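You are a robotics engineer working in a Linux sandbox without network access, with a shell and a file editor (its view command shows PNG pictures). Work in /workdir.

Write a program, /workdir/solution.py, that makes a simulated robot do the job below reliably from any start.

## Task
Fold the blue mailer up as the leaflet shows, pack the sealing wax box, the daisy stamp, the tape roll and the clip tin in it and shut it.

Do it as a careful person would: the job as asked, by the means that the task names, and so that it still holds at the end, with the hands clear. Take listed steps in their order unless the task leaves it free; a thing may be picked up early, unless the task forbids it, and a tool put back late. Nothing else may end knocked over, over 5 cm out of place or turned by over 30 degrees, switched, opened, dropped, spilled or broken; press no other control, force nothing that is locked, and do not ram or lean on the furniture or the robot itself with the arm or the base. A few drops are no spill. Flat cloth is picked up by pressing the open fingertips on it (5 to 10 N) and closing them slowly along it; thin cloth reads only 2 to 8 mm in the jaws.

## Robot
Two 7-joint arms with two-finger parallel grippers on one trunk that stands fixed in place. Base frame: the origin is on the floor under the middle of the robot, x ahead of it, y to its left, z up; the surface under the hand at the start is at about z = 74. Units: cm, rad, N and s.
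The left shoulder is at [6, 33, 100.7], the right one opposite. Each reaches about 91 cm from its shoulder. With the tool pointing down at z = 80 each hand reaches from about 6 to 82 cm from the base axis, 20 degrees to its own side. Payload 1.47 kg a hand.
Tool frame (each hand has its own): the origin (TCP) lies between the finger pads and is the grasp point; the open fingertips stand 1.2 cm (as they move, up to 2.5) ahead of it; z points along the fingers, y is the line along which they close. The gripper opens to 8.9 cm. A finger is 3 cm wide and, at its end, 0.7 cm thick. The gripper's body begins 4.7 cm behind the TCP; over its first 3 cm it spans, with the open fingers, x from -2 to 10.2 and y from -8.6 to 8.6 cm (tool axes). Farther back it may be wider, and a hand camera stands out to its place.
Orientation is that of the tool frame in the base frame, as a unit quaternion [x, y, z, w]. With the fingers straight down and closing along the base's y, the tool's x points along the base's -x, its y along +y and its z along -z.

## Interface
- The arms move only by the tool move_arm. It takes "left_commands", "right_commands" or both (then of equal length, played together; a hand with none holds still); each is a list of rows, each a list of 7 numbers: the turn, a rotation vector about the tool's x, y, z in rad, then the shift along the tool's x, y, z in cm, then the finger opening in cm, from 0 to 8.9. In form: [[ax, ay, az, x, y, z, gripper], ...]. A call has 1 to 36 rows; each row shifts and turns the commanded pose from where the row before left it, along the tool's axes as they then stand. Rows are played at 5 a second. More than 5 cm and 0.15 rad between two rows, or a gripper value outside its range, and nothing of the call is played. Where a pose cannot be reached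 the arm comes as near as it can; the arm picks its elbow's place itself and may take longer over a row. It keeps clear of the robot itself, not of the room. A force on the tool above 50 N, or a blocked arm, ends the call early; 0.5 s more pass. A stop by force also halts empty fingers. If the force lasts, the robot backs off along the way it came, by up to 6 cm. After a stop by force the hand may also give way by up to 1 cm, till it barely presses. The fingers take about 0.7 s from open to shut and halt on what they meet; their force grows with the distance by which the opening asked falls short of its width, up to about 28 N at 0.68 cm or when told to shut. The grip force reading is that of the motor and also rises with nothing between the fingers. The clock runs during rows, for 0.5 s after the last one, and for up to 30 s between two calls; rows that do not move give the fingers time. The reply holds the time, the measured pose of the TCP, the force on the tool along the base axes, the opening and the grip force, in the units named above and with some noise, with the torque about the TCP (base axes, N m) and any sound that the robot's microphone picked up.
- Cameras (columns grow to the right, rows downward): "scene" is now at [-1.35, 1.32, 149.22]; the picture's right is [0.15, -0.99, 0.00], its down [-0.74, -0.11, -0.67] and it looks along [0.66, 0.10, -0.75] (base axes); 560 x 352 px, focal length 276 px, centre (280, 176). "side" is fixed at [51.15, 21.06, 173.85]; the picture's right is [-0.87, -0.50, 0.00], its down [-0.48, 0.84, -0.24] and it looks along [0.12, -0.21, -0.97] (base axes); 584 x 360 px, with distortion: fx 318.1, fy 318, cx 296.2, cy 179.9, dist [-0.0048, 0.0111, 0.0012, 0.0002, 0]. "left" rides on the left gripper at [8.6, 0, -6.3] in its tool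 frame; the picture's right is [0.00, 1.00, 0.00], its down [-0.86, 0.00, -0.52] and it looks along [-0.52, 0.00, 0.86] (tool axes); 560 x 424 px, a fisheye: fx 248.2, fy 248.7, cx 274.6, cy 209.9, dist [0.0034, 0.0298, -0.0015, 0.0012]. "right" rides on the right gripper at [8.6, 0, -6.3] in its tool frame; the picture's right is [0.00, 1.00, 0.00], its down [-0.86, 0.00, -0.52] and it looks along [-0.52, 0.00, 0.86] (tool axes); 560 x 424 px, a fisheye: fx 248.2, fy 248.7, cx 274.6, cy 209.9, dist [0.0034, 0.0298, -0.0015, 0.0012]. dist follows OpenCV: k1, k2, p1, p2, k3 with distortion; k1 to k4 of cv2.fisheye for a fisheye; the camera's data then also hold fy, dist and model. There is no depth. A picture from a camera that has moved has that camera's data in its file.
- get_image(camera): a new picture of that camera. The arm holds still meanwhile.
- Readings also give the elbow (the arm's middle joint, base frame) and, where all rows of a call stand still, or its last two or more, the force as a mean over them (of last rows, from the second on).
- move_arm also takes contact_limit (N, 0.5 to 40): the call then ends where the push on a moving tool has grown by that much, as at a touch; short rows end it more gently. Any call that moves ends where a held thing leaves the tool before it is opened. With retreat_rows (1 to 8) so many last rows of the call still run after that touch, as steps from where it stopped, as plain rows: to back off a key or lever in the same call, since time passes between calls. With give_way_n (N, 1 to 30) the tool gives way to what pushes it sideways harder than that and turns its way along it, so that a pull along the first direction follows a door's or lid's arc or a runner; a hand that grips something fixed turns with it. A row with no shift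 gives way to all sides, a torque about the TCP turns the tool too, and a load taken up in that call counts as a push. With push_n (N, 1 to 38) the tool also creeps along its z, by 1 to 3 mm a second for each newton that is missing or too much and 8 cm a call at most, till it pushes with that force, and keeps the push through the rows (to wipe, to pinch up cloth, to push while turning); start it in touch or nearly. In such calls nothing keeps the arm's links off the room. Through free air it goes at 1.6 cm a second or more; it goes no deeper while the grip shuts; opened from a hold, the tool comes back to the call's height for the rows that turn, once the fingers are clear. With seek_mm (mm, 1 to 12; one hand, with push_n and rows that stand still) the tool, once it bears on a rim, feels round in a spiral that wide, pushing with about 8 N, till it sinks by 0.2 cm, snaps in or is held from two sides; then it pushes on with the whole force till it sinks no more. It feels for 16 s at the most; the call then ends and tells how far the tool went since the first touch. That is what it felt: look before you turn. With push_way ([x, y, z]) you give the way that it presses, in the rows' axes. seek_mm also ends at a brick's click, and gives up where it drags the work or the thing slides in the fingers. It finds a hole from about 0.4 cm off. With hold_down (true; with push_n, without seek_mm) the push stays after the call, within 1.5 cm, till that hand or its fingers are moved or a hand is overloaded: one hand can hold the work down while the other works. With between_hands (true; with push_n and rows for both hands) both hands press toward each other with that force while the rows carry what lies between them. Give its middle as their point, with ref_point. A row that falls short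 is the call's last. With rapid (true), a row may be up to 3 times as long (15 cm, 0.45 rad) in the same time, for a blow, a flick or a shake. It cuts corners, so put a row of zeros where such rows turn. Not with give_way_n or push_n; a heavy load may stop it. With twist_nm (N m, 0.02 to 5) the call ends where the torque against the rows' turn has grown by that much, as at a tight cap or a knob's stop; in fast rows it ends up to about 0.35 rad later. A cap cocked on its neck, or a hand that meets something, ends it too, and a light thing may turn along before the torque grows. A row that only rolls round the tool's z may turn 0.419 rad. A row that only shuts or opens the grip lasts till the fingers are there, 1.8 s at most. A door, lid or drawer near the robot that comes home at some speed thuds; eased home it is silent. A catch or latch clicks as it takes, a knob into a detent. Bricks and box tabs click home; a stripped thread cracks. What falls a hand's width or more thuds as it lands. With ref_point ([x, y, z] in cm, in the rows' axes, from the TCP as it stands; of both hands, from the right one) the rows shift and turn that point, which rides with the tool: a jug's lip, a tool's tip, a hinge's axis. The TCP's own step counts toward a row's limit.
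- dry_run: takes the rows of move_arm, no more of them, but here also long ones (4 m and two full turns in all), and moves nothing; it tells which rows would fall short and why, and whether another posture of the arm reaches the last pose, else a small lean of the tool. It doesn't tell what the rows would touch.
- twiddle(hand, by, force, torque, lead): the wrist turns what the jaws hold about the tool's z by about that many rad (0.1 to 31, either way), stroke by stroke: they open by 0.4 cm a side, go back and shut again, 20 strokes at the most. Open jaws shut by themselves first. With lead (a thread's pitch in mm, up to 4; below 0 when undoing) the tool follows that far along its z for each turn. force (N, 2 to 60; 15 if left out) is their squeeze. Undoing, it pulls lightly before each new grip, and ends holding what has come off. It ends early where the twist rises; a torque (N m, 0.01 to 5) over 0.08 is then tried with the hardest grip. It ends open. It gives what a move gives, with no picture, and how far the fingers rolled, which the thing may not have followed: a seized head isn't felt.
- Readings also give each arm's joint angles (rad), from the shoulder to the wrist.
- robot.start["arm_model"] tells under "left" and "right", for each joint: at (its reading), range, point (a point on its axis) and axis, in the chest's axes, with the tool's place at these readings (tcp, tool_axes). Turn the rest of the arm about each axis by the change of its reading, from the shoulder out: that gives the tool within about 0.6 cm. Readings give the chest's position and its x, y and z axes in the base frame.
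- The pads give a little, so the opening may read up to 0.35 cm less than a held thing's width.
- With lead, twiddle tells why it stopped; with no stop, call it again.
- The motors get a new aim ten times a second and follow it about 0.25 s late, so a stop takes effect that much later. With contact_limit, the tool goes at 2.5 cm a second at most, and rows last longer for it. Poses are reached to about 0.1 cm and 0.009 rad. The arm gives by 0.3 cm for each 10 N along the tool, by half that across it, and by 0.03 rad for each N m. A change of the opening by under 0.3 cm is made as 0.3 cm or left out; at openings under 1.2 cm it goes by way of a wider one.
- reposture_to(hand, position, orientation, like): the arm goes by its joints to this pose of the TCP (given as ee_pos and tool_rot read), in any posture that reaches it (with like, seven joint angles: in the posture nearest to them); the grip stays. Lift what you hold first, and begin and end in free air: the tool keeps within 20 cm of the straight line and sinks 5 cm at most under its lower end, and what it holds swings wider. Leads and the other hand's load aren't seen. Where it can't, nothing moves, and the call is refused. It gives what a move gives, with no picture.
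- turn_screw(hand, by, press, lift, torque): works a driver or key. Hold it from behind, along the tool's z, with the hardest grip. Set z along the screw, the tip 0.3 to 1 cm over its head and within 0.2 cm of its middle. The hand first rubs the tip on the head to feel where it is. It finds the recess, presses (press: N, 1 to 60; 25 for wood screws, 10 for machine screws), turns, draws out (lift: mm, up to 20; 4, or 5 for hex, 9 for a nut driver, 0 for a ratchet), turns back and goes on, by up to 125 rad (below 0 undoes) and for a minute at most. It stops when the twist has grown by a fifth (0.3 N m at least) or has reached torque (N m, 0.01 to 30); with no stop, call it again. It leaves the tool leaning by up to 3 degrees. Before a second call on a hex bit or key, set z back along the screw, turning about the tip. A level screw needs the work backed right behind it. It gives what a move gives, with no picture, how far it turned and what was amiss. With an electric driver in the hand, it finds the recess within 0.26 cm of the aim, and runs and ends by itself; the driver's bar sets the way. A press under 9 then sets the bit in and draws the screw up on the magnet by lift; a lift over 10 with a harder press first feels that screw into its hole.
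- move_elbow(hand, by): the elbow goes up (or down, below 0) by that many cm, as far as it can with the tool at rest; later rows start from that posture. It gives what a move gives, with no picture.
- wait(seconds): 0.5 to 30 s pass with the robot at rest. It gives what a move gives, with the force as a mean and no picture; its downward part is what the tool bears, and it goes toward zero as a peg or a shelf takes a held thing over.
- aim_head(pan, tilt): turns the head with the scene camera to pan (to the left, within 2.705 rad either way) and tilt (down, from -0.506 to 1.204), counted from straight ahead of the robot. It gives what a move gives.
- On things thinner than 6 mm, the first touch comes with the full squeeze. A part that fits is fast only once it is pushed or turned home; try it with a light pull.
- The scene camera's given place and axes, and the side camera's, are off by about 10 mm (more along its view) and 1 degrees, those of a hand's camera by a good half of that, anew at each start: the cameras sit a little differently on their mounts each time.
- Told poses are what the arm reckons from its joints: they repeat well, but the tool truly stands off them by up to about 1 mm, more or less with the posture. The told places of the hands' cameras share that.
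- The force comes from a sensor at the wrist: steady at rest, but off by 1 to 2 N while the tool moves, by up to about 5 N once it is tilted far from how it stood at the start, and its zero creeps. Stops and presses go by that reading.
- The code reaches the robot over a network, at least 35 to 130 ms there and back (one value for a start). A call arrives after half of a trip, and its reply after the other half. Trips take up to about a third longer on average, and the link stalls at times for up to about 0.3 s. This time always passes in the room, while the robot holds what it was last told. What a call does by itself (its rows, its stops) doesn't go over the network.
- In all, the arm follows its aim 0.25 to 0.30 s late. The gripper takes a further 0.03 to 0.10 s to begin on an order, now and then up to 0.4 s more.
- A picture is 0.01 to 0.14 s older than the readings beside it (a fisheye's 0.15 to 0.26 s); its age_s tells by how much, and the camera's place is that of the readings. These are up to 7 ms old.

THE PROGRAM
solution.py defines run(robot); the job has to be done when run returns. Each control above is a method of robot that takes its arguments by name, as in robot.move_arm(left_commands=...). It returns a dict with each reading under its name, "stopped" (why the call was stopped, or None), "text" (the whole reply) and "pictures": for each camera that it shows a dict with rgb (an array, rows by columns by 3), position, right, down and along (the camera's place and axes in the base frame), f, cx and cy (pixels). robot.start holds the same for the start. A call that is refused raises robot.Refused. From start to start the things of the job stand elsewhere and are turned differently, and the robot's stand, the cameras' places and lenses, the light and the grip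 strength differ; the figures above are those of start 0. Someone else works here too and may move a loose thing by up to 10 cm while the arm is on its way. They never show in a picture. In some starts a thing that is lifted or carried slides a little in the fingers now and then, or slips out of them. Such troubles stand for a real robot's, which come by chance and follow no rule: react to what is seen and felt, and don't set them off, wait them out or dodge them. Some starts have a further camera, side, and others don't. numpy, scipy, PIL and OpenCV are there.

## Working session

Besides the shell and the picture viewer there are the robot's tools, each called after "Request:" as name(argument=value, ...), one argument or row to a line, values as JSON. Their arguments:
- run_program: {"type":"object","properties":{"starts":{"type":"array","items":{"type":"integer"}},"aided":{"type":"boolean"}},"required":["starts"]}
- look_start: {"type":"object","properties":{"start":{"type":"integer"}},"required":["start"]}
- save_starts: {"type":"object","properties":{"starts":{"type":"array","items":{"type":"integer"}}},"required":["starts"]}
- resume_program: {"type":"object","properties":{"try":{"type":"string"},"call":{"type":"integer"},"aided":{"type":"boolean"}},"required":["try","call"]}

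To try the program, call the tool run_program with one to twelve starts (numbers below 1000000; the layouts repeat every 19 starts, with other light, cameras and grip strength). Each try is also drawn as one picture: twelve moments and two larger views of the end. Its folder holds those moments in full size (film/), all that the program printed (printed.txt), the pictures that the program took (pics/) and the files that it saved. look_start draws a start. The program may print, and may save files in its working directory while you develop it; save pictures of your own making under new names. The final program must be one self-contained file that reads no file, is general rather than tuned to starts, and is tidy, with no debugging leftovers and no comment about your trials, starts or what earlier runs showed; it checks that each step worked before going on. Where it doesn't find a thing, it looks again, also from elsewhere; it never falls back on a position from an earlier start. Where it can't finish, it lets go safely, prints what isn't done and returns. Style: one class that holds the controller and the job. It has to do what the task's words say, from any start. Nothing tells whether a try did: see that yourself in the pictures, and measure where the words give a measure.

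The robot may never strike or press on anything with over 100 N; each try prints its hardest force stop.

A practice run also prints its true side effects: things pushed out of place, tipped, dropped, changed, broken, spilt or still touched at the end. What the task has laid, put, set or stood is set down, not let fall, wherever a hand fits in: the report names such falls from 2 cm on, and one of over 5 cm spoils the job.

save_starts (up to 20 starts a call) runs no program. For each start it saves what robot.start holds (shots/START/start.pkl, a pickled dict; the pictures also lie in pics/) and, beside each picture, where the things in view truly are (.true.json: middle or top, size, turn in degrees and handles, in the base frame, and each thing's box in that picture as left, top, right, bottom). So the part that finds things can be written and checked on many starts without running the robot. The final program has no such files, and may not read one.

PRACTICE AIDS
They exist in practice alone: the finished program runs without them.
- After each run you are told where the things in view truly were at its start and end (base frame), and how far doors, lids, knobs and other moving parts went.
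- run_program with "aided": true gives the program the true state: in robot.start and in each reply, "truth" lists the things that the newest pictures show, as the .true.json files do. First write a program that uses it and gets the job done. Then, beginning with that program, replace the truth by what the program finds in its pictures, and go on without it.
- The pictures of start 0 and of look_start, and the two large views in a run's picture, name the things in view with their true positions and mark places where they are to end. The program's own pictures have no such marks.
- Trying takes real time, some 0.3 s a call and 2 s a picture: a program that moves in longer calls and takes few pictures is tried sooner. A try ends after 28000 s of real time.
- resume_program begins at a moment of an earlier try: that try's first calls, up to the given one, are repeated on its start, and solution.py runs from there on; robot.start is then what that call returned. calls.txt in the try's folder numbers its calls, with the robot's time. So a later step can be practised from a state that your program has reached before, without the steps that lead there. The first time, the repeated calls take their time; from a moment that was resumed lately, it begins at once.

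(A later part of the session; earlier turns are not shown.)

```bash
cd /workdir && sed -n 931,1375p solution.py
```

```text
    def roll_over(self, s):
        """Rolls the inner wall over the ears and presses its tabs into their slots until they click.

        The finger that pins the floor lets up before each press, so that the wall can settle flat between the jaws."""
        hand, clicks = HAND[s], self.clicks
        self.move(hand, self.rolling(s), step=0.8)
        self.move(hand, [self.jaw(s, -0.2, 0.3, z, gap) for z, gap in ((2.45, 2.2), (2.7, 1.75), (3, 1.3), (3, 1.3))])
        for depth in (1.4, 1.1, 0.9):
            self.move(hand, [self.palm(s, 2.9, 1.3)] * 2 + [self.palm(s, 2.9, 0.6)] * 4, step=1.0)
            if hand == RIGHT:
                self.pin_floor()
            self.move(hand, [self.palm(s, depth, 0.6)] * 3, step=0.3)
            self.move(hand, [self.palm(s, depth, 1.3)] * 4 + [self.palm(s, 2.9, 1.3)])
            if self.clicks > clicks:
                held = [f'{hand} {name}' for name in ('wall', 'wall top', 'inner wall', 'front ear', 'back ear')]
                held += ['front', 'back']
                self.angles.update(dict.fromkeys(held, 90))
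                self.locked.update(held)
                return
        raise Unfinished(f'the {hand} wall did not click home')

    def grip_side(self, s):
        """Shuts the fingers, which stand astride the finished side wall s."""
        self.move(HAND[s], [self.jaw(s, -0.2, 0.5, 2.6, 1.5)] * 2 + [self.jaw(s, -0.2, -0.24, 2.6, 0)] * 4, step=1.5)

    def leave_side(self, s):
        return [self.jaw(s, -0.2, 1, 2.8, 2.5)] * 3 + [self.jaw(s, -0.2, 1, 9, 2.5), self.jaw(s, -0.5, 2, 15, 2.5)]

    def carry(self, s, x, y, heading):
        """Slides the box by its gripped side wall."""
        place, attitude, gap = self.here(HAND[s])
        swing, arm = turn('z', heading - self.heading), place - self.origin
        attitude = swing @ attitude + (0, 0, heading - self.heading)
        self.set_frame((x, y), heading)
        self.move(HAND[s], [(self.origin + swing @ arm, attitude, gap)], step=1.0, swing=0.05)

    def release_side(self, s):
        self.move(HAND[s], self.leave_side(s))
        self.rest(HAND[s])

    def on_lid(self, s, lid, gap, off=0):
        """The fingers of the hand on side s astride the lid's top, `off` cm short of their hold."""
        frame = fold({'back': 89, 'lid': lid})['lid']
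        attitude = attitude_of(turn('y', min(1 - lid, 10 - off)) @ tool_axes(lean(-90 * s, 35, 90 * s)), 90 * s)
        return self.at((frame @ (21.25 + off, (3.8 + 0.3 * off) * s, 0, 1))[:3], attitude, gap)

    def hold_lid(self, s, then=()):
        lid = self.angles['lid']
        self.ready(HAND[s], [self.on_lid(s, lid, 0, 11), self.on_lid(s, lid, 0), *then, self.on_lid(s, lid, 0, 10)])
        self.move(HAND[s], [self.on_lid(s, lid, 6, 10)] * 3 + [self.on_lid(s, lid, 6)] + [self.on_lid(s, lid, 0)] * 5)

    def release_lid(self, s):
        self.move(HAND[s], [self.on_lid(s, self.angles['lid'], 4, off) for off in (0, 0, 0, 10)])

    def fold_lid_wing(self, s):
        """Folds the lid's wing on side s while the other hand holds the lid by its top."""
        hand, name = HAND[s], HAND[s] + ' lid wing'

        def push(angle, off=0, up=0, out=0):
            place, way = on_panel({'back': 89, 'lid': self.angles['lid'], name: angle}, name, 17.6, (11.74 + out) * s)
            attitude = lean(s * np.interp(angle, (0, 50, 150), (-105, -88, -70)), 42, 10 * s)
            return self.touch(place - off * way + (0, 0, up), attitude, way)

        near = [push(0, 2.5, 10, 3), push(0, 1.5)]
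        over = [push(a) for a in np.linspace(0, 162, 15)]
        back = [push(a) for a in np.linspace(150, 70, 6)] + [push(65, 2, 3, 3), push(65, 2, 12, 3)]
        self.hold_lid(-s)
        self.ready(hand, near + over + back)
        self.move(hand, near + over)
        self.call('wait', seconds=5)
        self.move(hand, back)
        self.release_lid(-s)
        self.angles[name] = 88
        self.rest(LEFT, RIGHT)

    def lower_lid(self):
        """Takes the lid by its top, slides the box away from the table's edge and creases the lid half down."""
        swing = [self.on_lid(1, a, 0) for a in (*np.linspace(self.angles['lid'], 75, 12), *np.linspace(70, 42, 4))]
        shift = self.frame @ (np.clip(self.edge + 9.5 - self.origin[0], 0, 7), 0, 0)
        swing = [shifted(waypoint, shift) for waypoint in swing]
        self.hold_lid(1, swing)
        self.move(LEFT, swing[:12], step=1.5)
        self.call('wait', seconds=4)
        self.move(LEFT, swing[12:], step=1.5)
        self.set_frame(self.origin + shift, self.heading)
        self.angles['lid'] = 42
        self.release_lid(1)
        self.rest(LEFT)

    # ---- Packing

    def transfer(self, name, top, heading, tilt, opening):
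        """The stretches of the way on which a gift is taken, carried round the lid and put into the mailer."""
        _, width, height, (u, v) = GIFTS[name]
        attitude, inside = lean(heading + 180, tilt, heading), lean(0, np.clip(tilt, 0, 16), 180)
        grasp = top - (0, 0, GRASP) - tool_axes(attitude)[:, 2] * fingertip(width)
        lies = self.frame.T @ (grasp - self.origin)
        lane = min(lies[1], -29 if lies[0] > -2 else -22)

        def take(up, gap, aside=0):
            return grasp + self.frame @ (0, aside, up), attitude, gap

        def put(u, v, up, gap):
            return *self.at((u, v, height + 0.18 - GRASP + up), inside, width)[:2], gap

        return {'reach': [take(12, opening), take(5, opening), take(0, opening)],
                'lift': [take(3.5, 0), take(3.5, 0, lane - lies[1]), put(-1, lane, 4, 0)],
                'bring': [put(-1, -14, 9, 0), put(u, v, 9, 0)],
                'lower': [put(u, v, 8.5, 0), put(u, v, 2.6, 0), put(u, v, -0.6, 0), put(u, v, 7.6, width + 0.5)],
                'leave': [put(0, 0, 15, 6), put(-4, -22, 16, 6)]}

    @staticmethod
    def finger_play(name, found, heading):
        """How far each finger may stand off a gift's side, and as far off the other gifts `found`, up to 1 cm."""
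        others = np.reshape([point for other in set(found) - {name} for point in laid(gift_shape(other), *found[other])], (-1, 2))
        along, across = laid(others - found[name][0][:2], np.zeros(2), -heading).T
        room = np.array([np.min(s * across, where=(abs(along) < 2) & (s * across > 0), initial=9) for s in HAND])
        return np.minimum((room - GIFTS[name][1] / 2 - 0.7) / 2, 1.0)

    def plan_transfer(self, name, found):
        """The grasp (top, heading, tilt, opening) that keeps the gripper clear of the lid and the other gifts and the arm
        at ease, and postures for it; or None."""
        (top, along), (length, width) = found[name], GIFTS[name][:2]
        tilts, headings, plans = (12, 3, 24, -10), along % 180 + np.array([-180, 0, 180]), []
        if length == width:
            freest = max(range(180, 360, 10), key=lambda heading: self.finger_play(name, found, heading).min())
            tilts, headings = (12, 24), sorted({90, 135, 180, 225, freest, freest - 180})
        for tilt in tilts:
            for heading in headings:
                play = self.finger_play(name, found, heading)
                grasp = top + turn('z', heading)[:, 1] * (play[0] - play[1]) / 2, heading, tilt, width + play.sum()
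                way = self.transfer(name, *grasp)
                places, attitudes, gaps = zip(*self.subdivide([way['reach'] + way['lift']], 2, 0.2)[0])
                clear = self.clearance(np.array(places), np.array([tool_axes(a) for a in attitudes]), gaps[0]).min()
                if clear > 0.5 and play.min() > 0.1:
                    postures, cost = self.postures(RIGHT, sum(way.values(), []))
                    cost += max(0, 2.5 - clear) + abs(tilt - 12) / 24 + abs(heading - 180) / 360 + 4 * (1 - play.min()) ** 2
                    plans.append((cost, grasp, postures))
            if plans and min(plan[0] for plan in plans) < 2.5:
                break
        cost, *plan = min(plans, key=lambda plan: plan[0], default=[np.inf])
        return plan if cost < 10 else None

    def holds(self, name):
        return abs(self.reading['right_finger_gap'] + 0.1 - GIFTS[name][1]) < 0.45

    def take(self, name, waiting):
        """Finds a gift among those `waiting` and takes hold of it. Returns the grasp, or None if it was not to be had there."""
        length, width = GIFTS[name][:2]
        found = self.seek_gifts(waiting, [name])
        plan = self.plan_transfer(name, found)
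        if plan is None:
            return None
        (top, along), (grasp, postures) = found[name], plan
        high, low, round_it = self.transfer(name, *grasp)['reach']
        self.reposture(RIGHT, high, postures)
        self.move(RIGHT, [high, high, high, low], step=2.5)
        seen = self.spot_gift(*self.look(RIGHT), name, top, (4, 4), least=0.35)
        if seen and np.linalg.norm(seen[0] - top) < 0.7 and (length == width or abs(sin(seen[1] - along)) < 0.2):
            self.move(RIGHT, [round_it], step=0.5, contact_limit=4)
            if self.pose[RIGHT][0][2] < round_it[0][2] + 0.35:
                self.move(RIGHT, [self.here(RIGHT, gap=0)] * 4)
                if self.holds(name):
                    return grasp
        self.move(RIGHT, [self.here(RIGHT, gap=high[2])] * 3 + [high], step=2.5)
        return None

    def slippage(self, view, name, taken):
        """How far toward the lid a gift has slid in the fingers since it was `taken`, beyond the camera's own error."""
        place, axes = self.pose[RIGHT][0], tool_axes(self.pose[RIGHT][1])
        tip = place + axes[:, 2] * fingertip(GIFTS[name][1])
        level = Rotation.from_rotvec(np.cross(axes @ tool_axes(taken[1])[2], (0, 0, 1))).as_matrix()
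        turned = {key: level @ view[key] for key in ('right', 'down', 'along')}
        view = dict(view, position=tip + level @ (view['position'] - tip), **turned)
        seen = self.spot_gift(view, name, tip + (0, 0, GRASP), (4, 2), least=0.75)
        off = (seen[0] - tip) @ self.frame[:, 0] if seen else 0
        return off - np.clip(off, -0.7, 0.3)

    def set_down(self, name, grasp):
        """Looks at the mailer and the held gift, lowers it until it touches (further out if that is too soon) and lets go.

        Returns whether the gift was still held when it touched."""
        view, = self.look(RIGHT)
        if self.fit([view]) < 0.6:
            self.locate()
        way, u = self.transfer(name, *grasp), GIFTS[name][3][0]
        wanted = np.clip(u - self.slippage(view, name, way['reach'][0]), -2.6, 2.9)
        for aim in (wanted, np.clip(wanted + 0.7 * np.sign(u), -2.6, 3.3)):
            above, near, floor, out = (shifted(waypoint, self.frame[:, 0] * (aim - u)) for waypoint in way['lower'])
            self.move(RIGHT, [above, near], step=1.5)
            self.move(RIGHT, [floor], step=0.25, contact_limit=3)
            if self.pose[RIGHT][0][2] < floor[0][2] + 1.9:
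                break
        held = self.holds(name)
        self.move(RIGHT, [self.here(RIGHT, gap=out[2])] * 3 + [out], step=2.5)
        return held

    def is_packed(self, name):
        """Whether the right hand's camera, which is over the mailer, sees the gift inside."""
        seen = self.spot_gift(*self.look(RIGHT), name, self.origin + (0, 0, 0.18 + GIFTS[name][2]), (8, 10))
        return bool(seen) and all(abs(self.frame.T @ (seen[0] - self.origin))[:2] < (5.6, 9))

    def pack(self, name, waiting):
        """Takes a gift from where it lies and sets it down in the mailer; one that slips out is sought and taken again.

        Returns whether it is in."""
        for _ in range(3):
            grasp = self.take(name, waiting)
            if grasp is None:
                continue
            way = self.transfer(name, *grasp)
            self.move(RIGHT, way['lift'] + way['bring'], step=2.5)
            placed = self.holds(name) and self.set_down(name, grasp)
            over, beside = self.transfer(name, *grasp)['leave']
            self.move(RIGHT, [over], step=2.5)
            packed = self.is_packed(name) or placed
            self.move(RIGHT, [beside], step=2.5)
            self.locate()
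            if packed:
                return True
        return False

    # ---- Shutting

    def on_tuck(self, lid, tuck, tilt, edge=False, off=0):
        """The right fingertips against the tuck flap's outside or end-on against its edge, at these angles of lid and flap."""
        place, _ = on_panel({'back': 90, 'lid': lid, 'tuck': tuck}, 'tuck', 27.4 if edge else 25.7, 0)
        attitude = lean(10, tilt, 190) + (0, 6, 0)
        spot = 0 if edge else -1.5 if lid + tuck - 90 > tilt - 8 else 1.5
        return self.at(place - off * tool_axes(attitude)[:, 2], attitude, 0, (spot, 0, 0))

    def ridge(self, u, up=0):
        """The left fingertips across the edge between the lid and the back wall, `u` cm behind it."""
        return self.at((5.69 + u, 0.7 * up, 5.78 + up), lean(-102, 35, 58), 0, (0, -0.45, 0))

    def back_up(self):
        """The left hand backs the box, so that it neither slides nor tips when it is pushed from the front."""
        self.ready(LEFT, [self.ridge(2, 14), self.ridge(2), self.ridge(0), self.ridge(2, 14)])
        self.move(LEFT, [self.ridge(2, 1), self.ridge(1.2)])
        self.move(LEFT, [self.ridge(-0.3)], step=0.4)

    def let_be(self):
        self.move(LEFT, [self.ridge(2, 1), self.ridge(2, 14)], step=2)
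        self.rest(LEFT, RIGHT)

    def bend_tuck(self):
        """Brings the lid down and bends the tuck flap over the front wall, which starts its crease."""
        start = self.angles['lid'] - 6
        down = [self.on_tuck(start, 0, 18, off=7)] + [self.on_tuck(lid, 0, 18) for lid in np.linspace(start, 87, 7)]
        bend = [self.on_tuck(88, 15, 20), self.on_tuck(88, 31, 45), self.on_tuck(87, 50, 55)]
        back = [self.on_tuck(88, 20, 45, off=1), self.on_tuck(70, 20, 55, True, 2), self.on_tuck(50, 20, 45, True, 6)]
        self.ready(RIGHT, down + bend + back)
        self.move(RIGHT, down, step=1.5)
        self.angles['lid'] = 88
        self.back_up()
        self.move(RIGHT, bend, step=0.6)
        self.move(RIGHT, back, step=1.2)
        self.angles.update(lid=56, tuck=22)
        self.let_be()

    def tuck_in(self):
        """Curls the tuck flap under by its edge, guides it in behind the front wall and presses the lid home."""
        def top(z):
            return self.touch((-3.6, 0, z), lean(35, 15, 190))

        lid, tuck = self.angles['lid'], self.angles['tuck']
        near = [self.on_tuck(lid, tuck, 55, True, off) for off in (6, 1)]
        curl = [self.on_tuck(np.interp(a, (tuck, 75), (lid, 48)), a, 55, True) for a in np.linspace(tuck, 103, 6)]
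        swing = [self.on_tuck(*angles) for angles in ((48, 113, 45), (54, 113, 30), (60, 112, 15), (68, 111, 8))]
        press = [self.on_tuck(68, 88, 8), self.on_tuck(68, 80, 8, off=8), top(14), top(10)]
        self.back_up()
        self.ready(RIGHT, near + curl + swing + press + [top(5), top(20)])
        self.move(RIGHT, near, step=2)
        self.move(RIGHT, curl, step=0.6)
        self.move(RIGHT, swing, step=0.6)
        self.move(RIGHT, press, step=1.2)
        self.move(RIGHT, [top(5)], step=0.3, contact_limit=7)
        self.move(RIGHT, [top(8), top(20)], step=1.5)
        self.angles.update(lid=90, tuck=88)
        self.let_be()

    # ---- The job

    def prepare(self):
        """Finds the blank, the table and the gifts, and settles on which line (y) the mailer is to be folded."""
        self.move_both({hand: [self.here(hand, gap=0)] for hand in (LEFT, RIGHT)})
        self.find_blank()
        self.rest(LEFT, RIGHT)
        self.fit(self.look(LEFT, RIGHT), reaches=(4, 3, 2, 1))
        self.feel_table()
        self.calibrate()
        self.tray = self.origin[1] - 37
        self.tray = np.mean([top[1] for top, _ in self.seek_gifts(GIFTS, GIFTS).values()])
        self.lane = max(12, self.tray + 37.5)
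        self.left_bound = max(self.lane + 45, 55)
        self.rest(RIGHT)
        self.locate()

    def bring_to_edge(self):
        """Slides the blank until its front wall and the corner of its right wall overhang the table."""
        for slack in (1, 1, 1, 1.5, 2):
            off = np.array([self.edge + 3.3, self.lane, -7]) - (*self.origin[:2], self.heading)
            if all(abs(off) < slack * np.array([0.5, 1, 3])):
                return
            self.slide(self.edge + 3.3, self.lane, -8)
            self.locate()
        raise Unfinished("the blank could not be slid to the table's edge")

    def fold_until(self, crease, least, step, *arguments):
        """Repeats a step until its crease is seen to stand at `least` degrees or more."""
        for _ in range(3):
            step(*arguments)
            self.locate(crease)
            if self.angles[crease] >= least:
                return
        raise Unfinished(f'the {crease} crease stays at {self.angles[crease]:.0f} degrees')

    def make_back(self):
        def once():
            if self.angles.get('back', 0) < 24:
                self.bring_to_edge()
                self.crease_back()
            self.fold_back()

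        self.fold_until('back', 75, once)

    def make_front(self):
        """Stands the front wall up; the left hand then stays on the floor until the right side is locked."""
        above = [self.pin(-2.4, 16), self.pin(1.6, 7, 6), self.pin(2.8, 0.8, 10)]
        self.ready(LEFT, above + above[::-1])
        self.move(LEFT, above)
        self.pin_floor(2.8, 10)
        self.move(LEFT, [self.pin(2.3, -0.8, 3)], swing=0.05)
        self.fold_until('front', 76, self.fold_front)
        self.pin_floor()
        self.locate()

    def fold_ears(self, s):
        for wall in ('back', 'front'):
            self.fold_until(f'{HAND[s]} {wall} ear', 55, self.fold_ear, s, wall)

    def ensure_overhang(self, least):
        """Sees to it that the right side is turned toward its arm and its wall overhangs the table by `least` cm."""
        for heading in (-3.5, -3, 0, 5):
            if self.overhang(-1) > least and self.heading < heading:
                return
            self.drag_to_edge()
        raise Unfinished("the right wall could not be brought over the table's edge")

    def make_right_ears(self):
        self.ensure_overhang(1.5)
        self.fold_ears(-1)
        self.ensure_overhang(2.4)

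    def make_square(self):
        for _ in range(2):
            self.square_walls()
            self.locate()
            if min(self.angles['front'], self.angles['back']) > 82:
                break
        self.ensure_overhang(2.0)

    def make_right_side(self):
        """Locks the right side; the right hand then keeps hold of it until the left side is locked."""
        self.raise_right_side()
        self.roll_over(-1)
        self.grip_side(-1)
        self.move(LEFT, [self.here(LEFT, shift) for shift in ((0, 0, 2.5), (-1, 0, 9), (-4, 0, 19))])
        self.rest(LEFT)
        self.locate('lid')

    def make_left_ears(self):
        self.carry(-1, max(52, self.edge + 0.7), self.lane - 11, 0)
        self.locate()
        self.fold_ears(1)

    def make_left_side(self):
        self.carry(-1, max(56, self.edge + 5.5), self.lane - 11, 0)
        self.locate()
        self.raise_left_side()
        self.roll_over(1)
        self.release_side(1)
        self.locate()
        self.carry(-1, max(54.3, self.edge + 4), np.clip(15, self.lane - 10, self.lane - 5), 0)
        self.release_side(-1)
        self.locate()

    def pack_gifts(self):
        """Packs the gifts in turn; one that will not be taken is tried again after the others, which may be in its way."""
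        waiting = list(GIFTS)
        for name in 3 * waiting:
            if name in waiting and self.pack(name, waiting):
                waiting.remove(name)
        if waiting:
            raise Unfinished('the ' + ' and the '.join(waiting) + ' could not be put into the mailer')
        self.rest(RIGHT)
        self.locate()

    def fold_lid_wings(self):
        for s in HAND:
            self.fold_until(HAND[s] + ' lid wing', 65, self.fold_lid_wing, s)

    def make_lid(self):
        self.fold_until('lid', 25, self.lower_lid)

    def make_tuck(self):
        self.fold_until('tuck', 8, self.bend_tuck)

    def shut(self):
        self.fold_until('lid', 84, self.tuck_in)

    def steps(self):
        return [('finding the things', self.prepare), ('the back wall', self.make_back), ('the front wall', self.make_front),
                ('the right ears', self.make_right_ears), ('squaring the walls', self.make_square),
                ('the right side', self.make_right_side), ('the left ears', self.make_left_ears),
                ('the left side', self.make_left_side), ('packing', self.pack_gifts), ("the lid's wings", self.fold_lid_wings),
                ('creasing the lid', self.make_lid), ('the tuck flap', self.make_tuck), ('shutting the lid', self.shut)]

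    def let_go(self):
        """Sets down what a hand holds, opens the fingers a little and draws the hands back, the working one first."""
        for hand in sorted({LEFT, RIGHT} - self.resting, key=lambda hand: hand != self.working):
            with suppress(Unfinished, self.robot.Refused):
                gap = self.reading[hand + '_finger_gap']
                if self.gap[hand] == 0 and gap > 2:
                    self.move(hand, [self.here(hand, (0, 0, -15))], step=0.4, contact_limit=3)
                self.move(hand, [self.here(hand, gap=min(8.9, gap + 1.5))] * 3)
                back = -7 * tool_axes(self.pose[hand][1])[:, 2]
                self.move(hand, [self.here(hand, back), self.here(hand, back + (0, 0, 12))], step=0.6, contact_limit=8)

    def run(self):
        """Takes the steps in turn; if one fails, for whatever reason, lets go and tells what is not done."""
        steps = self.steps()
        for number, (_, step) in enumerate(steps):
            try:
                step()
            except Exception as problem:
                self.let_go()
                print(f'Stopped: {problem}. Not done: {", ".join(name for name, _ in steps[number:])}.')
                return
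        print('The mailer is folded, packed and shut.')


def run(robot):
    MailerJob(robot).run()
```

Request:
run_program(
  starts=[149,150,151,152,153,154,155,156,157,158,160,167],
)

```text
start 149: the program ran to its end; ended at 676 s after 347 calls; force stops 0; side effects: none; picture: runs/075_start149/film.png
truly, at the start (base frame, cm): blue mailer middle [59.2, 17.1, 74.1], turned -72.0 degrees; sealing wax box middle [71.5, -12.0, 75.4], turned 0.0 degrees; blue mailer inside top [59.6, 17.3, 74.2], turned -72.0 degrees; daisy stamp middle [61.7, -20.8, 75.5], turned -93.0 degrees; tape roll middle [61.1, -12.8, 75.4], turned -86.0 degrees; clip tin middle [72.6, -19.9, 75.4], turned -71.0 degrees; blue mailer left front ear middle [47.8, 25.2, 74.1], turned to -0.0 degrees (shut 90.0, open 0.0); blue mailer front wall middle [51.2, 14.5, 74.1], turned to 0.0 degrees (shut 90.0, open 0.0); blue mailer left outer wall middle [55.4, 28.5, 74.1], turned to -0.0 degrees (shut 90.0, open 0.0); blue mailer left wall top middle [54.4, 31.4, 74.1], turned to 0.0 degrees (shut 90.0, open 0.0); blue mailer left inner wall middle [53.5, 34.3, 74.1], turned to 0.0 degrees (shut 90.0, open 0.0); blue mailer left back ear middle [63.5, 30.5, 74.1], turned to 0.0 degrees (shut 90.0, open 0.0); blue mailer right front ear middle [54.9, 3.8, 74.1], turned to -0.0 degrees (shut 90.0, open 0.0); blue mailer back wall middle [67.2, 19.8, 74.1], turned to -0.0 degrees (shut 90.0, open 0.0); gift tray middle [67.4, -16.3, 74.6], turned -86.0 degrees; blue mailer right outer wall middle [63.0, 5.8, 74.1], turned to -0.0 degrees (shut 90.0, open 0.0)
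truly, at the end (base frame, cm): blue mailer middle [57.0, 14.7, 74.1], turned -90.0 degrees; sealing wax box middle [57.2, 10.3, 75.2], turned 0.0 degrees; blue mailer inside top [57.4, 14.7, 74.2], turned -90.0 degrees; daisy stamp middle [54.9, 14.4, 75.3], turned 0.0 degrees; tape roll middle [54.8, 19.1, 75.2], turned -85.0 degrees; clip tin middle [59.8, 17.1, 75.2], turned -71.0 degrees; blue mailer right wall top middle [56.9, 5.9, 79.8], turned to 88.8 degrees (shut 90.0, open 0.0); blue mailer left wall top middle [57.0, 23.6, 79.8], turned to 87.9 degrees (shut 90.0, open 0.0); blue mailer right lid wing middle [56.8, 6.6, 77.5], turned to 93.9 degrees (shut 90.0, open 0.0); blue mailer right front ear middle [53.7, 5.9, 76.8], turned to 89.5 degrees (shut 90.0, open 0.0); blue mailer left front ear middle [53.8, 23.6, 76.8], turned to 89.5 degrees (shut 90.0, open 0.0); blue mailer left lid wing middle [56.9, 22.8, 77.5], turned to 94.0 degrees (shut 90.0, open 0.0); blue mailer right outer wall middle [56.9, 5.6, 77.0], turned to 89.6 degrees (shut 90.0, open 0.0); blue mailer left outer wall middle [57.0, 23.8, 77.0], turned to 89.5 degrees (shut 90.0, open 0.0); blue mailer right inner wall middle [56.9, 6.1, 77.0], turned to 91.3 degrees (shut 90.0, open 0.0); blue mailer left inner wall middle [57.0, 23.3, 77.0], turned to 91.6 degrees (shut 90.0, open 0.0)
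truly, parts that move: blue mailer left front ear turns from 90 (shut) to 0 (open) degrees: -0 at the start, -66.6 to 160.7 on the way, 89.5 at the end; blue mailer front wall turns from 90 (shut) to 0 (open) degrees: 0 at the start, 0 to 159.6 on the way, 89.4 at the end; blue mailer left outer wall turns from 90 (shut) to 0 (open) degrees: -0 at the start, -0 to 90.4 on the way, 89.5 at the end; blue mailer left wall top turns from 90 (shut) to 0 (open) degrees: 0 at the start, 0 to 103.4 on the way, 87.9 at the end; blue mailer left inner wall turns from 90 (shut) to 0 (open) degrees: 0 at the start, -0.1 to 97.1 on the way, 91.6 at the end; blue mailer left back ear turns from 90 (shut) to 0 (open) degrees: 0 at the start, -27.5 to 159.8 on the way, 89.5 at the end; blue mailer right front ear turns from 90 (shut) to 0 (open) degrees: -0 at the start, -66.6 to 162.5 on the way, 89.5 at the end; blue mailer back wall turns from 90 (shut) to 0 (open) degrees: -0 at the start, -0 to 157.1 on the way, 91 at the end
The mailer is folded, packed and shut.

start 150: the program ran to its end; ended at 731 s after 372 calls; force stops 0; side effects: none; picture: runs/075_start150/film.png
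truly, at the start (base frame, cm): blue mailer middle [60.5, 23.2, 74.1], turned -60.0 degrees; sealing wax box middle [66.9, -16.2, 75.4], turned -82.0 degrees; blue mailer inside top [60.9, 23.4, 74.2], turned -60.0 degrees; daisy stamp middle [56.9, -7.6, 75.5], turned -175.0 degrees; tape roll middle [64.8, -5.9, 75.4], turned -168.0 degrees; clip tin middle [59.2, -18.3, 75.4], turned -153.0 degrees; blue mailer front wall middle [53.2, 19.0, 74.1], turned to 0.0 degrees (shut 90.0, open 0.0); blue mailer left front ear middle [47.6, 28.8, 74.1], turned to -0.0 degrees (shut 90.0, open 0.0); gift tray middle [62.1, -12.6, 74.6], turned -168.0 degrees; blue mailer right front ear middle [59.1, 9.3, 74.1], turned to -0.0 degrees (shut 90.0, open 0.0); blue mailer left outer wall middle [54.5, 33.5, 74.1], turned to -0.0 degrees (shut 90.0, open 0.0); blue mailer left wall top middle [52.9, 36.2, 74.1], turned to 0.0 degrees (shut 90.0, open 0.0); blue mailer left inner wall middle [51.4, 38.8, 74.1], turned to 0.0 degrees (shut 90.0, open 0.0); blue mailer right outer wall middle [66.5, 12.9, 74.1], turned to -0.0 degrees (shut 90.0, open 0.0); blue mailer right wall top middle [68.1, 10.3, 74.1], turned to 0.0 degrees (shut 90.0, open 0.0); blue mailer back wall middle [67.8, 27.5, 74.1], turned to -0.0 degrees (shut 90.0, open 0.0)
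truly, at the end (base frame, cm): blue mailer middle [57.1, 15.4, 74.1], turned -90.0 degrees; sealing wax box middle [57.7, 10.8, 75.2], turned 1.0 degrees; blue mailer inside top [57.5, 15.4, 74.2], turned -90.0 degrees; daisy stamp middle [55.1, 14.9, 75.3], turned -180.0 degrees; tape roll middle [55.0, 19.6, 75.2], turned 10.0 degrees; clip tin middle [59.5, 17.7, 75.2], turned -153.0 degrees; blue mailer right wall top middle [57.1, 6.6, 79.8], turned to 88.3 degrees (shut 90.0, open 0.0); blue mailer left wall top middle [57.1, 24.3, 79.8], turned to 88.1 degrees (shut 90.0, open 0.0); blue mailer right front ear middle [53.9, 6.6, 76.8], turned to 89.5 degrees (shut 90.0, open 0.0); blue mailer right lid wing middle [57.1, 7.4, 77.5], turned to 94.4 degrees (shut 90.0, open 0.0); blue mailer left front ear middle [53.9, 24.3, 76.8], turned to 89.5 degrees (shut 90.0, open 0.0); blue mailer left lid wing middle [57.0, 23.5, 77.5], turned to 93.9 degrees (shut 90.0, open 0.0); blue mailer right outer wall middle [57.1, 6.3, 77.0], turned to 89.6 degrees (shut 90.0, open 0.0); blue mailer left outer wall middle [57.1, 24.5, 77.0], turned to 89.5 degrees (shut 90.0, open 0.0); blue mailer right inner wall middle [57.1, 6.8, 77.0], turned to 91.8 degrees (shut 90.0, open 0.0); blue mailer left inner wall middle [57.1, 24.0, 77.0], turned to 91.2 degrees (shut 90.0, open 0.0)
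truly, parts that move: blue mailer front wall turns from 90 (shut) to 0 (open) degrees: 0 at the start, 0 to 159.7 on the way, 89.5 at the end; blue mailer left front ear turns from 90 (shut) to 0 (open) degrees: -0 at the start, -66.1 to 164.4 on the way, 89.5 at the end; blue mailer right front ear turns from 90 (shut) to 0 (open) degrees: -0 at the start, -66.1 to 161.9 on the way, 89.5 at the end; blue mailer left outer wall turns from 90 (shut) to 0 (open) degrees: -0 at the start, -0 to 90.4 on the way, 89.5 at the end; blue mailer left wall top turns from 90 (shut) to 0 (open) degrees: 0 at the start, 0 to 102.7 on the way, 88.1 at the end; blue mailer left inner wall turns from 90 (shut) to 0 (open) degrees: 0 at the start, 0 to 96.7 on the way, 91.2 at the end; blue mailer right outer wall turns from 90 (shut) to 0 (open) degrees: -0 at the start, -0 to 90.4 on the way, 89.6 at the end; blue mailer right wall top turns from 90 (shut) to 0 (open) degrees: 0 at the start, 0 to 102.1 on the way, 88.3 at the end
The mailer is folded, packed and shut.

start 151: the program ran to its end; ended at 703 s after 361 calls; force stops 0; side effects: none; picture: runs/075_start151/film.png
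truly, at the start (base frame, cm): blue mailer middle [62.0, 23.6, 74.1], turned -93.0 degrees; sealing wax box middle [58.8, -11.4, 75.4], turned 163.0 degrees; blue mailer inside top [62.4, 23.6, 74.2], turned -93.0 degrees; daisy stamp middle [70.8, -5.9, 75.5], turned 70.0 degrees; tape roll middle [69.1, -13.7, 75.4], turned 77.0 degrees; clip tin middle [60.1, -3.5, 75.4], turned 92.0 degrees; blue mailer front wall middle [53.6, 24.0, 74.1], turned to 0.0 degrees (shut 90.0, open 0.0); blue mailer right front ear middle [53.2, 12.7, 74.1], turned to -0.0 degrees (shut 90.0, open 0.0); blue mailer left front ear middle [54.2, 35.3, 74.1], turned to -0.0 degrees (shut 90.0, open 0.0); blue mailer right outer wall middle [61.5, 11.7, 74.1], turned to -0.0 degrees (shut 90.0, open 0.0); blue mailer right wall top middle [61.3, 8.6, 74.1], turned to 0.0 degrees (shut 90.0, open 0.0); gift tray middle [64.1, -8.5, 74.6], turned 77.0 degrees; blue mailer left outer wall middle [62.6, 35.6, 74.1], turned to -0.0 degrees (shut 90.0, open 0.0); blue mailer right inner wall middle [61.2, 5.6, 74.1], turned to 0.0 degrees (shut 90.0, open 0.0); blue mailer left wall top middle [62.7, 38.7, 74.1], turned to 0.0 degrees (shut 90.0, open 0.0); blue mailer back wall middle [70.5, 23.3, 74.1], turned to -0.0 degrees (shut 90.0, open 0.0)
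truly, at the end (base frame, cm): blue mailer middle [57.0, 18.7, 74.1], turned -90.0 degrees; sealing wax box middle [57.5, 14.1, 75.2], turned -178.0 degrees; blue mailer inside top [57.4, 18.7, 74.2], turned -90.0 degrees; daisy stamp middle [54.6, 18.2, 75.3], turned 1.0 degrees; tape roll middle [55.0, 22.9, 75.2], turned 74.0 degrees; clip tin middle [59.6, 20.9, 75.2], turned 138.0 degrees; blue mailer left wall top middle [57.0, 27.5, 79.8], turned to 88.3 degrees (shut 90.0, open 0.0); blue mailer right wall top middle [57.1, 9.8, 79.8], turned to 88.8 degrees (shut 90.0, open 0.0); blue mailer left lid wing middle [56.9, 26.7, 77.5], turned to 94.2 degrees (shut 90.0, open 0.0); blue mailer left front ear middle [53.8, 27.5, 76.8], turned to 89.5 degrees (shut 90.0, open 0.0); blue mailer right front ear middle [53.9, 9.8, 76.8], turned to 89.5 degrees (shut 90.0, open 0.0); blue mailer right lid wing middle [57.0, 10.6, 77.5], turned to 94.8 degrees (shut 90.0, open 0.0); blue mailer left outer wall middle [56.9, 27.8, 77.0], turned to 89.5 degrees (shut 90.0, open 0.0); blue mailer right outer wall middle [57.1, 9.6, 77.0], turned to 89.6 degrees (shut 90.0, open 0.0); blue mailer left inner wall middle [57.0, 27.2, 77.0], turned to 91.0 degrees (shut 90.0, open 0.0); blue mailer right inner wall middle [57.1, 10.0, 77.0], turned to 91.4 degrees (shut 90.0, open 0.0)
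truly, parts that move: blue mailer front wall turns from 90 (shut) to 0 (open) degrees: 0 at the start, 0 to 157.1 on the way, 89.4 at the end; blue mailer right front ear turns from 90 (shut) to 0 (open) degrees: -0 at the start, -56.7 to 161.4 on the way, 89.5 at the end; blue mailer left front ear turns from 90 (shut) to 0 (open) degrees: -0 at the start, -56.7 to 161.3 on the way, 89.5 at the end; blue mailer right outer wall turns from 90 (shut) to 0 (open) degrees: -0 at the start, -0 to 90.4 on the way, 89.6 at the end; blue mailer right wall top turns from 90 (shut) to 0 (open) degrees: 0 at the start, 0 to 102.6 on the way, 88.8 at the end; blue mailer left outer wall turns from 90 (shut) to 0 (open) degrees: -0 at the start, -0 to 90.1 on the way, 89.5 at the end; blue mailer right inner wall turns from 90 (shut) to 0 (open) degrees: 0 at the start, 0 to 98.7 on the way, 91.4 at the end; blue mailer left wall top turns from 90 (shut) to 0 (open) degrees: 0 at the start, 0 to 102.2 on the way, 88.3 at the end
The mailer is folded, packed and shut.

start 152: the program ran to its end; ended at 704 s after 360 calls; force stops 0; side effects: none; picture: runs/075_start152/film.png
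truly, at the start (base frame, cm): blue mailer middle [58.6, 23.9, 74.1], turned -88.0 degrees; sealing wax box middle [76.2, -18.1, 75.4], turned -88.0 degrees; blue mailer inside top [59.0, 23.9, 74.2], turned -88.0 degrees; daisy stamp middle [67.2, -8.5, 75.5], turned 179.0 degrees; tape roll middle [75.1, -7.7, 75.4], turned -174.0 degrees; clip tin middle [68.3, -19.5, 75.4], turned -159.0 degrees; blue mailer front wall middle [50.1, 23.5, 74.1], turned to 0.0 degrees (shut 90.0, open 0.0); blue mailer left front ear middle [49.8, 34.8, 74.1], turned to -0.0 degrees (shut 90.0, open 0.0); blue mailer right front ear middle [50.8, 12.2, 74.1], turned to -0.0 degrees (shut 90.0, open 0.0); blue mailer left outer wall middle [58.0, 35.8, 74.1], turned to -0.0 degrees (shut 90.0, open 0.0); blue mailer left wall top middle [57.9, 38.9, 74.1], turned to 0.0 degrees (shut 90.0, open 0.0); blue mailer right outer wall middle [59.1, 11.9, 74.1], turned to -0.0 degrees (shut 90.0, open 0.0); blue mailer left inner wall middle [57.8, 41.9, 74.1], turned to 0.0 degrees (shut 90.0, open 0.0); blue mailer back wall middle [67.0, 24.2, 74.1], turned to -0.0 degrees (shut 90.0, open 0.0); blue mailer right wall top middle [59.2, 8.8, 74.1], turned to 0.0 degrees (shut 90.0, open 0.0); blue mailer left back ear middle [66.4, 35.5, 74.1], turned to 0.0 degrees (shut 90.0, open 0.0)
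truly, at the end (base frame, cm): blue mailer middle [56.7, 14.9, 74.1], turned -90.0 degrees; sealing wax box middle [57.0, 10.3, 75.2], turned -176.0 degrees; blue mailer inside top [57.1, 14.9, 74.2], turned -90.0 degrees; daisy stamp middle [54.6, 14.2, 75.3], turned -178.0 degrees; tape roll middle [54.3, 18.8, 75.2], turned -177.0 degrees; clip tin middle [59.2, 17.3, 75.2], turned -154.0 degrees; blue mailer left wall top middle [56.7, 23.7, 79.8], turned to 88.5 degrees (shut 90.0, open 0.0); blue mailer right wall top middle [56.7, 6.0, 79.8], turned to 88.2 degrees (shut 90.0, open 0.0); blue mailer left lid wing middle [56.6, 23.0, 77.5], turned to 93.9 degrees (shut 90.0, open 0.0); blue mailer left front ear middle [53.5, 23.7, 76.8], turned to 89.5 degrees (shut 90.0, open 0.0); blue mailer right lid wing middle [56.7, 6.8, 77.5], turned to 95.0 degrees (shut 90.0, open 0.0); blue mailer right front ear middle [53.6, 6.0, 76.8], turned to 89.5 degrees (shut 90.0, open 0.0); blue mailer left outer wall middle [56.7, 24.0, 77.0], turned to 89.5 degrees (shut 90.0, open 0.0); blue mailer right outer wall middle [56.7, 5.8, 77.0], turned to 89.6 degrees (shut 90.0, open 0.0); blue mailer left inner wall middle [56.7, 23.5, 77.0], turned to 90.9 degrees (shut 90.0, open 0.0); blue mailer right inner wall middle [56.7, 6.2, 77.0], turned to 92.0 degrees (shut 90.0, open 0.0)
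truly, parts that move: blue mailer front wall turns from 90 (shut) to 0 (open) degrees: 0 at the start, 0 to 158.2 on the way, 89.4 at the end; blue mailer left front ear turns from 90 (shut) to 0 (open) degrees: -0 at the start, -61.6 to 166.6 on the way, 89.5 at the end; blue mailer right front ear turns from 90 (shut) to 0 (open) degrees: -0 at the start, -61.6 to 160.5 on the way, 89.5 at the end; blue mailer left outer wall turns from 90 (shut) to 0 (open) degrees: -0 at the start, -0 to 90.4 on the way, 89.5 at the end; blue mailer left wall top turns from 90 (shut) to 0 (open) degrees: 0 at the start, 0 to 102.5 on the way, 88.5 at the end; blue mailer right outer wall turns from 90 (shut) to 0 (open) degrees: -0 at the start, -0 to 90.4 on the way, 89.6 at the end; blue mailer left inner wall turns from 90 (shut) to 0 (open) degrees: 0 at the start, 0 to 100.5 on the way, 90.9 at the end; blue mailer back wall turns from 90 (shut) to 0 (open) degrees: -0 at the start, -0 to 157.3 on the way, 90.7 at the end
The mailer is folded, packed and shut.

start 153: the program ran to its end; ended at 707 s after 369 calls; force stops 0; side effects: none; picture: runs/075_start153/film.png
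truly, at the start (base frame, cm): blue mailer middle [59.1, 21.2, 74.1], turned -69.0 degrees; sealing wax box middle [68.5, -18.8, 75.4], turned -77.0 degrees; blue mailer inside top [59.5, 21.4, 74.2], turned -69.0 degrees; daisy stamp middle [57.8, -11.2, 75.5], turned -170.0 degrees; tape roll middle [65.4, -8.8, 75.4], turned -163.0 degrees; clip tin middle [61.1, -21.7, 75.4], turned -148.0 degrees; gift tray middle [63.4, -15.7, 74.6], turned -163.0 degrees; blue mailer front wall middle [51.3, 18.2, 74.1], turned to 0.0 degrees (shut 90.0, open 0.0); blue mailer left front ear middle [47.3, 28.8, 74.1], turned to -0.0 degrees (shut 90.0, open 0.0); blue mailer right inner wall middle [65.6, 4.4, 74.1], turned to 0.0 degrees (shut 90.0, open 0.0); blue mailer right front ear middle [55.4, 7.7, 74.1], turned to -0.0 degrees (shut 90.0, open 0.0); blue mailer left outer wall middle [54.8, 32.4, 74.1], turned to -0.0 degrees (shut 90.0, open 0.0); blue mailer right wall top middle [64.5, 7.2, 74.1], turned to 0.0 degrees (shut 90.0, open 0.0); blue mailer left wall top middle [53.7, 35.3, 74.1], turned to 0.0 degrees (shut 90.0, open 0.0); blue mailer left inner wall middle [52.6, 38.1, 74.1], turned to 0.0 degrees (shut 90.0, open 0.0); blue mailer right outer wall middle [63.4, 10.1, 74.1], turned to -0.0 degrees (shut 90.0, open 0.0)
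truly, at the end (base frame, cm): blue mailer middle [56.8, 14.9, 74.1], turned -89.0 degrees; sealing wax box middle [57.2, 10.4, 75.2], turned 2.0 degrees; blue mailer inside top [57.2, 15.0, 74.2], turned -89.0 degrees; daisy stamp middle [54.7, 14.3, 75.3], turned -178.0 degrees; tape roll middle [54.6, 19.2, 75.2], turned -162.0 degrees; clip tin middle [59.3, 17.2, 75.2], turned -102.0 degrees; blue mailer left wall top middle [56.7, 23.8, 79.8], turned to 88.0 degrees (shut 90.0, open 0.0); blue mailer right wall top middle [56.9, 6.1, 79.8], turned to 87.9 degrees (shut 90.0, open 0.0); blue mailer left lid wing middle [56.6, 23.0, 77.5], turned to 94.5 degrees (shut 90.0, open 0.0); blue mailer left front ear middle [53.5, 23.8, 76.8], turned to 89.5 degrees (shut 90.0, open 0.0); blue mailer right front ear middle [53.8, 6.0, 76.8], turned to 89.5 degrees (shut 90.0, open 0.0); blue mailer right lid wing middle [56.9, 6.9, 77.5], turned to 95.0 degrees (shut 90.0, open 0.0); blue mailer left outer wall middle [56.7, 24.1, 77.0], turned to 89.5 degrees (shut 90.0, open 0.0); blue mailer right outer wall middle [56.9, 5.8, 77.0], turned to 89.6 degrees (shut 90.0, open 0.0); blue mailer left inner wall middle [56.7, 23.5, 77.0], turned to 91.3 degrees (shut 90.0, open 0.0); blue mailer right inner wall middle [56.9, 6.3, 77.0], turned to 92.2 degrees (shut 90.0, open 0.0)
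truly, parts that move: blue mailer front wall turns from 90 (shut) to 0 (open) degrees: 0 at the start, 0 to 158.5 on the way, 89.6 at the end; blue mailer left front ear turns from 90 (shut) to 0 (open) degrees: -0 at the start, -62.7 to 167 on the way, 89.5 at the end; blue mailer right inner wall turns from 90 (shut) to 0 (open) degrees: 0 at the start, 0 to 105 on the way, 92.2 at the end; blue mailer right front ear turns from 90 (shut) to 0 (open) degrees: -0 at the start, -62.7 to 160 on the way, 89.5 at the end; blue mailer left outer wall turns from 90 (shut) to 0 (open) degrees: -0 at the start, -0 to 90.4 on the way, 89.5 at the end; blue mailer right wall top turns from 90 (shut) to 0 (open) degrees: 0 at the start, 0 to 102.6 on the way, 87.9 at the end; blue mailer left wall top turns from 90 (shut) to 0 (open) degrees: 0 at the start, 0 to 102.6 on the way, 88 at the end; blue mailer left inner wall turns from 90 (shut) to 0 (open) degrees: 0 at the start, -0.1 to 99.9 on the way, 91.3 at the end
The mailer is folded, packed and shut.

start 154: the program ran to its end; ended at 755 s after 369 calls; force stops 0; side effects: none; picture: runs/075_start154/film.png
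truly, at the start (base frame, cm): blue mailer middle [61.6, 19.2, 74.1], turned -74.0 degrees; sealing wax box middle [58.6, -16.4, 75.4], turned 164.0 degrees; blue mailer inside top [62.0, 19.3, 74.2], turned -74.0 degrees; daisy stamp middle [70.6, -10.8, 75.5], turned 71.0 degrees; tape roll middle [68.9, -18.7, 75.4], turned 78.0 degrees; clip tin middle [59.9, -8.5, 75.4], turned 93.0 degrees; blue mailer front wall middle [53.5, 16.9, 74.1], turned to 0.0 degrees (shut 90.0, open 0.0); blue mailer left front ear middle [50.5, 27.7, 74.1], turned to -0.0 degrees (shut 90.0, open 0.0); blue mailer right front ear middle [56.8, 6.0, 74.1], turned to -0.0 degrees (shut 90.0, open 0.0); blue mailer left outer wall middle [58.3, 30.7, 74.1], turned to -0.0 degrees (shut 90.0, open 0.0); blue mailer right outer wall middle [64.9, 7.7, 74.1], turned to -0.0 degrees (shut 90.0, open 0.0); blue mailer left wall top middle [57.4, 33.6, 74.1], turned to 0.0 degrees (shut 90.0, open 0.0); blue mailer right wall top middle [65.8, 4.8, 74.1], turned to 0.0 degrees (shut 90.0, open 0.0); blue mailer left inner wall middle [56.5, 36.5, 74.1], turned to 0.0 degrees (shut 90.0, open 0.0); blue mailer right inner wall middle [66.6, 1.8, 74.1], turned to 0.0 degrees (shut 90.0, open 0.0); blue mailer back wall middle [69.7, 21.6, 74.1], turned to -0.0 degrees (shut 90.0, open 0.0)
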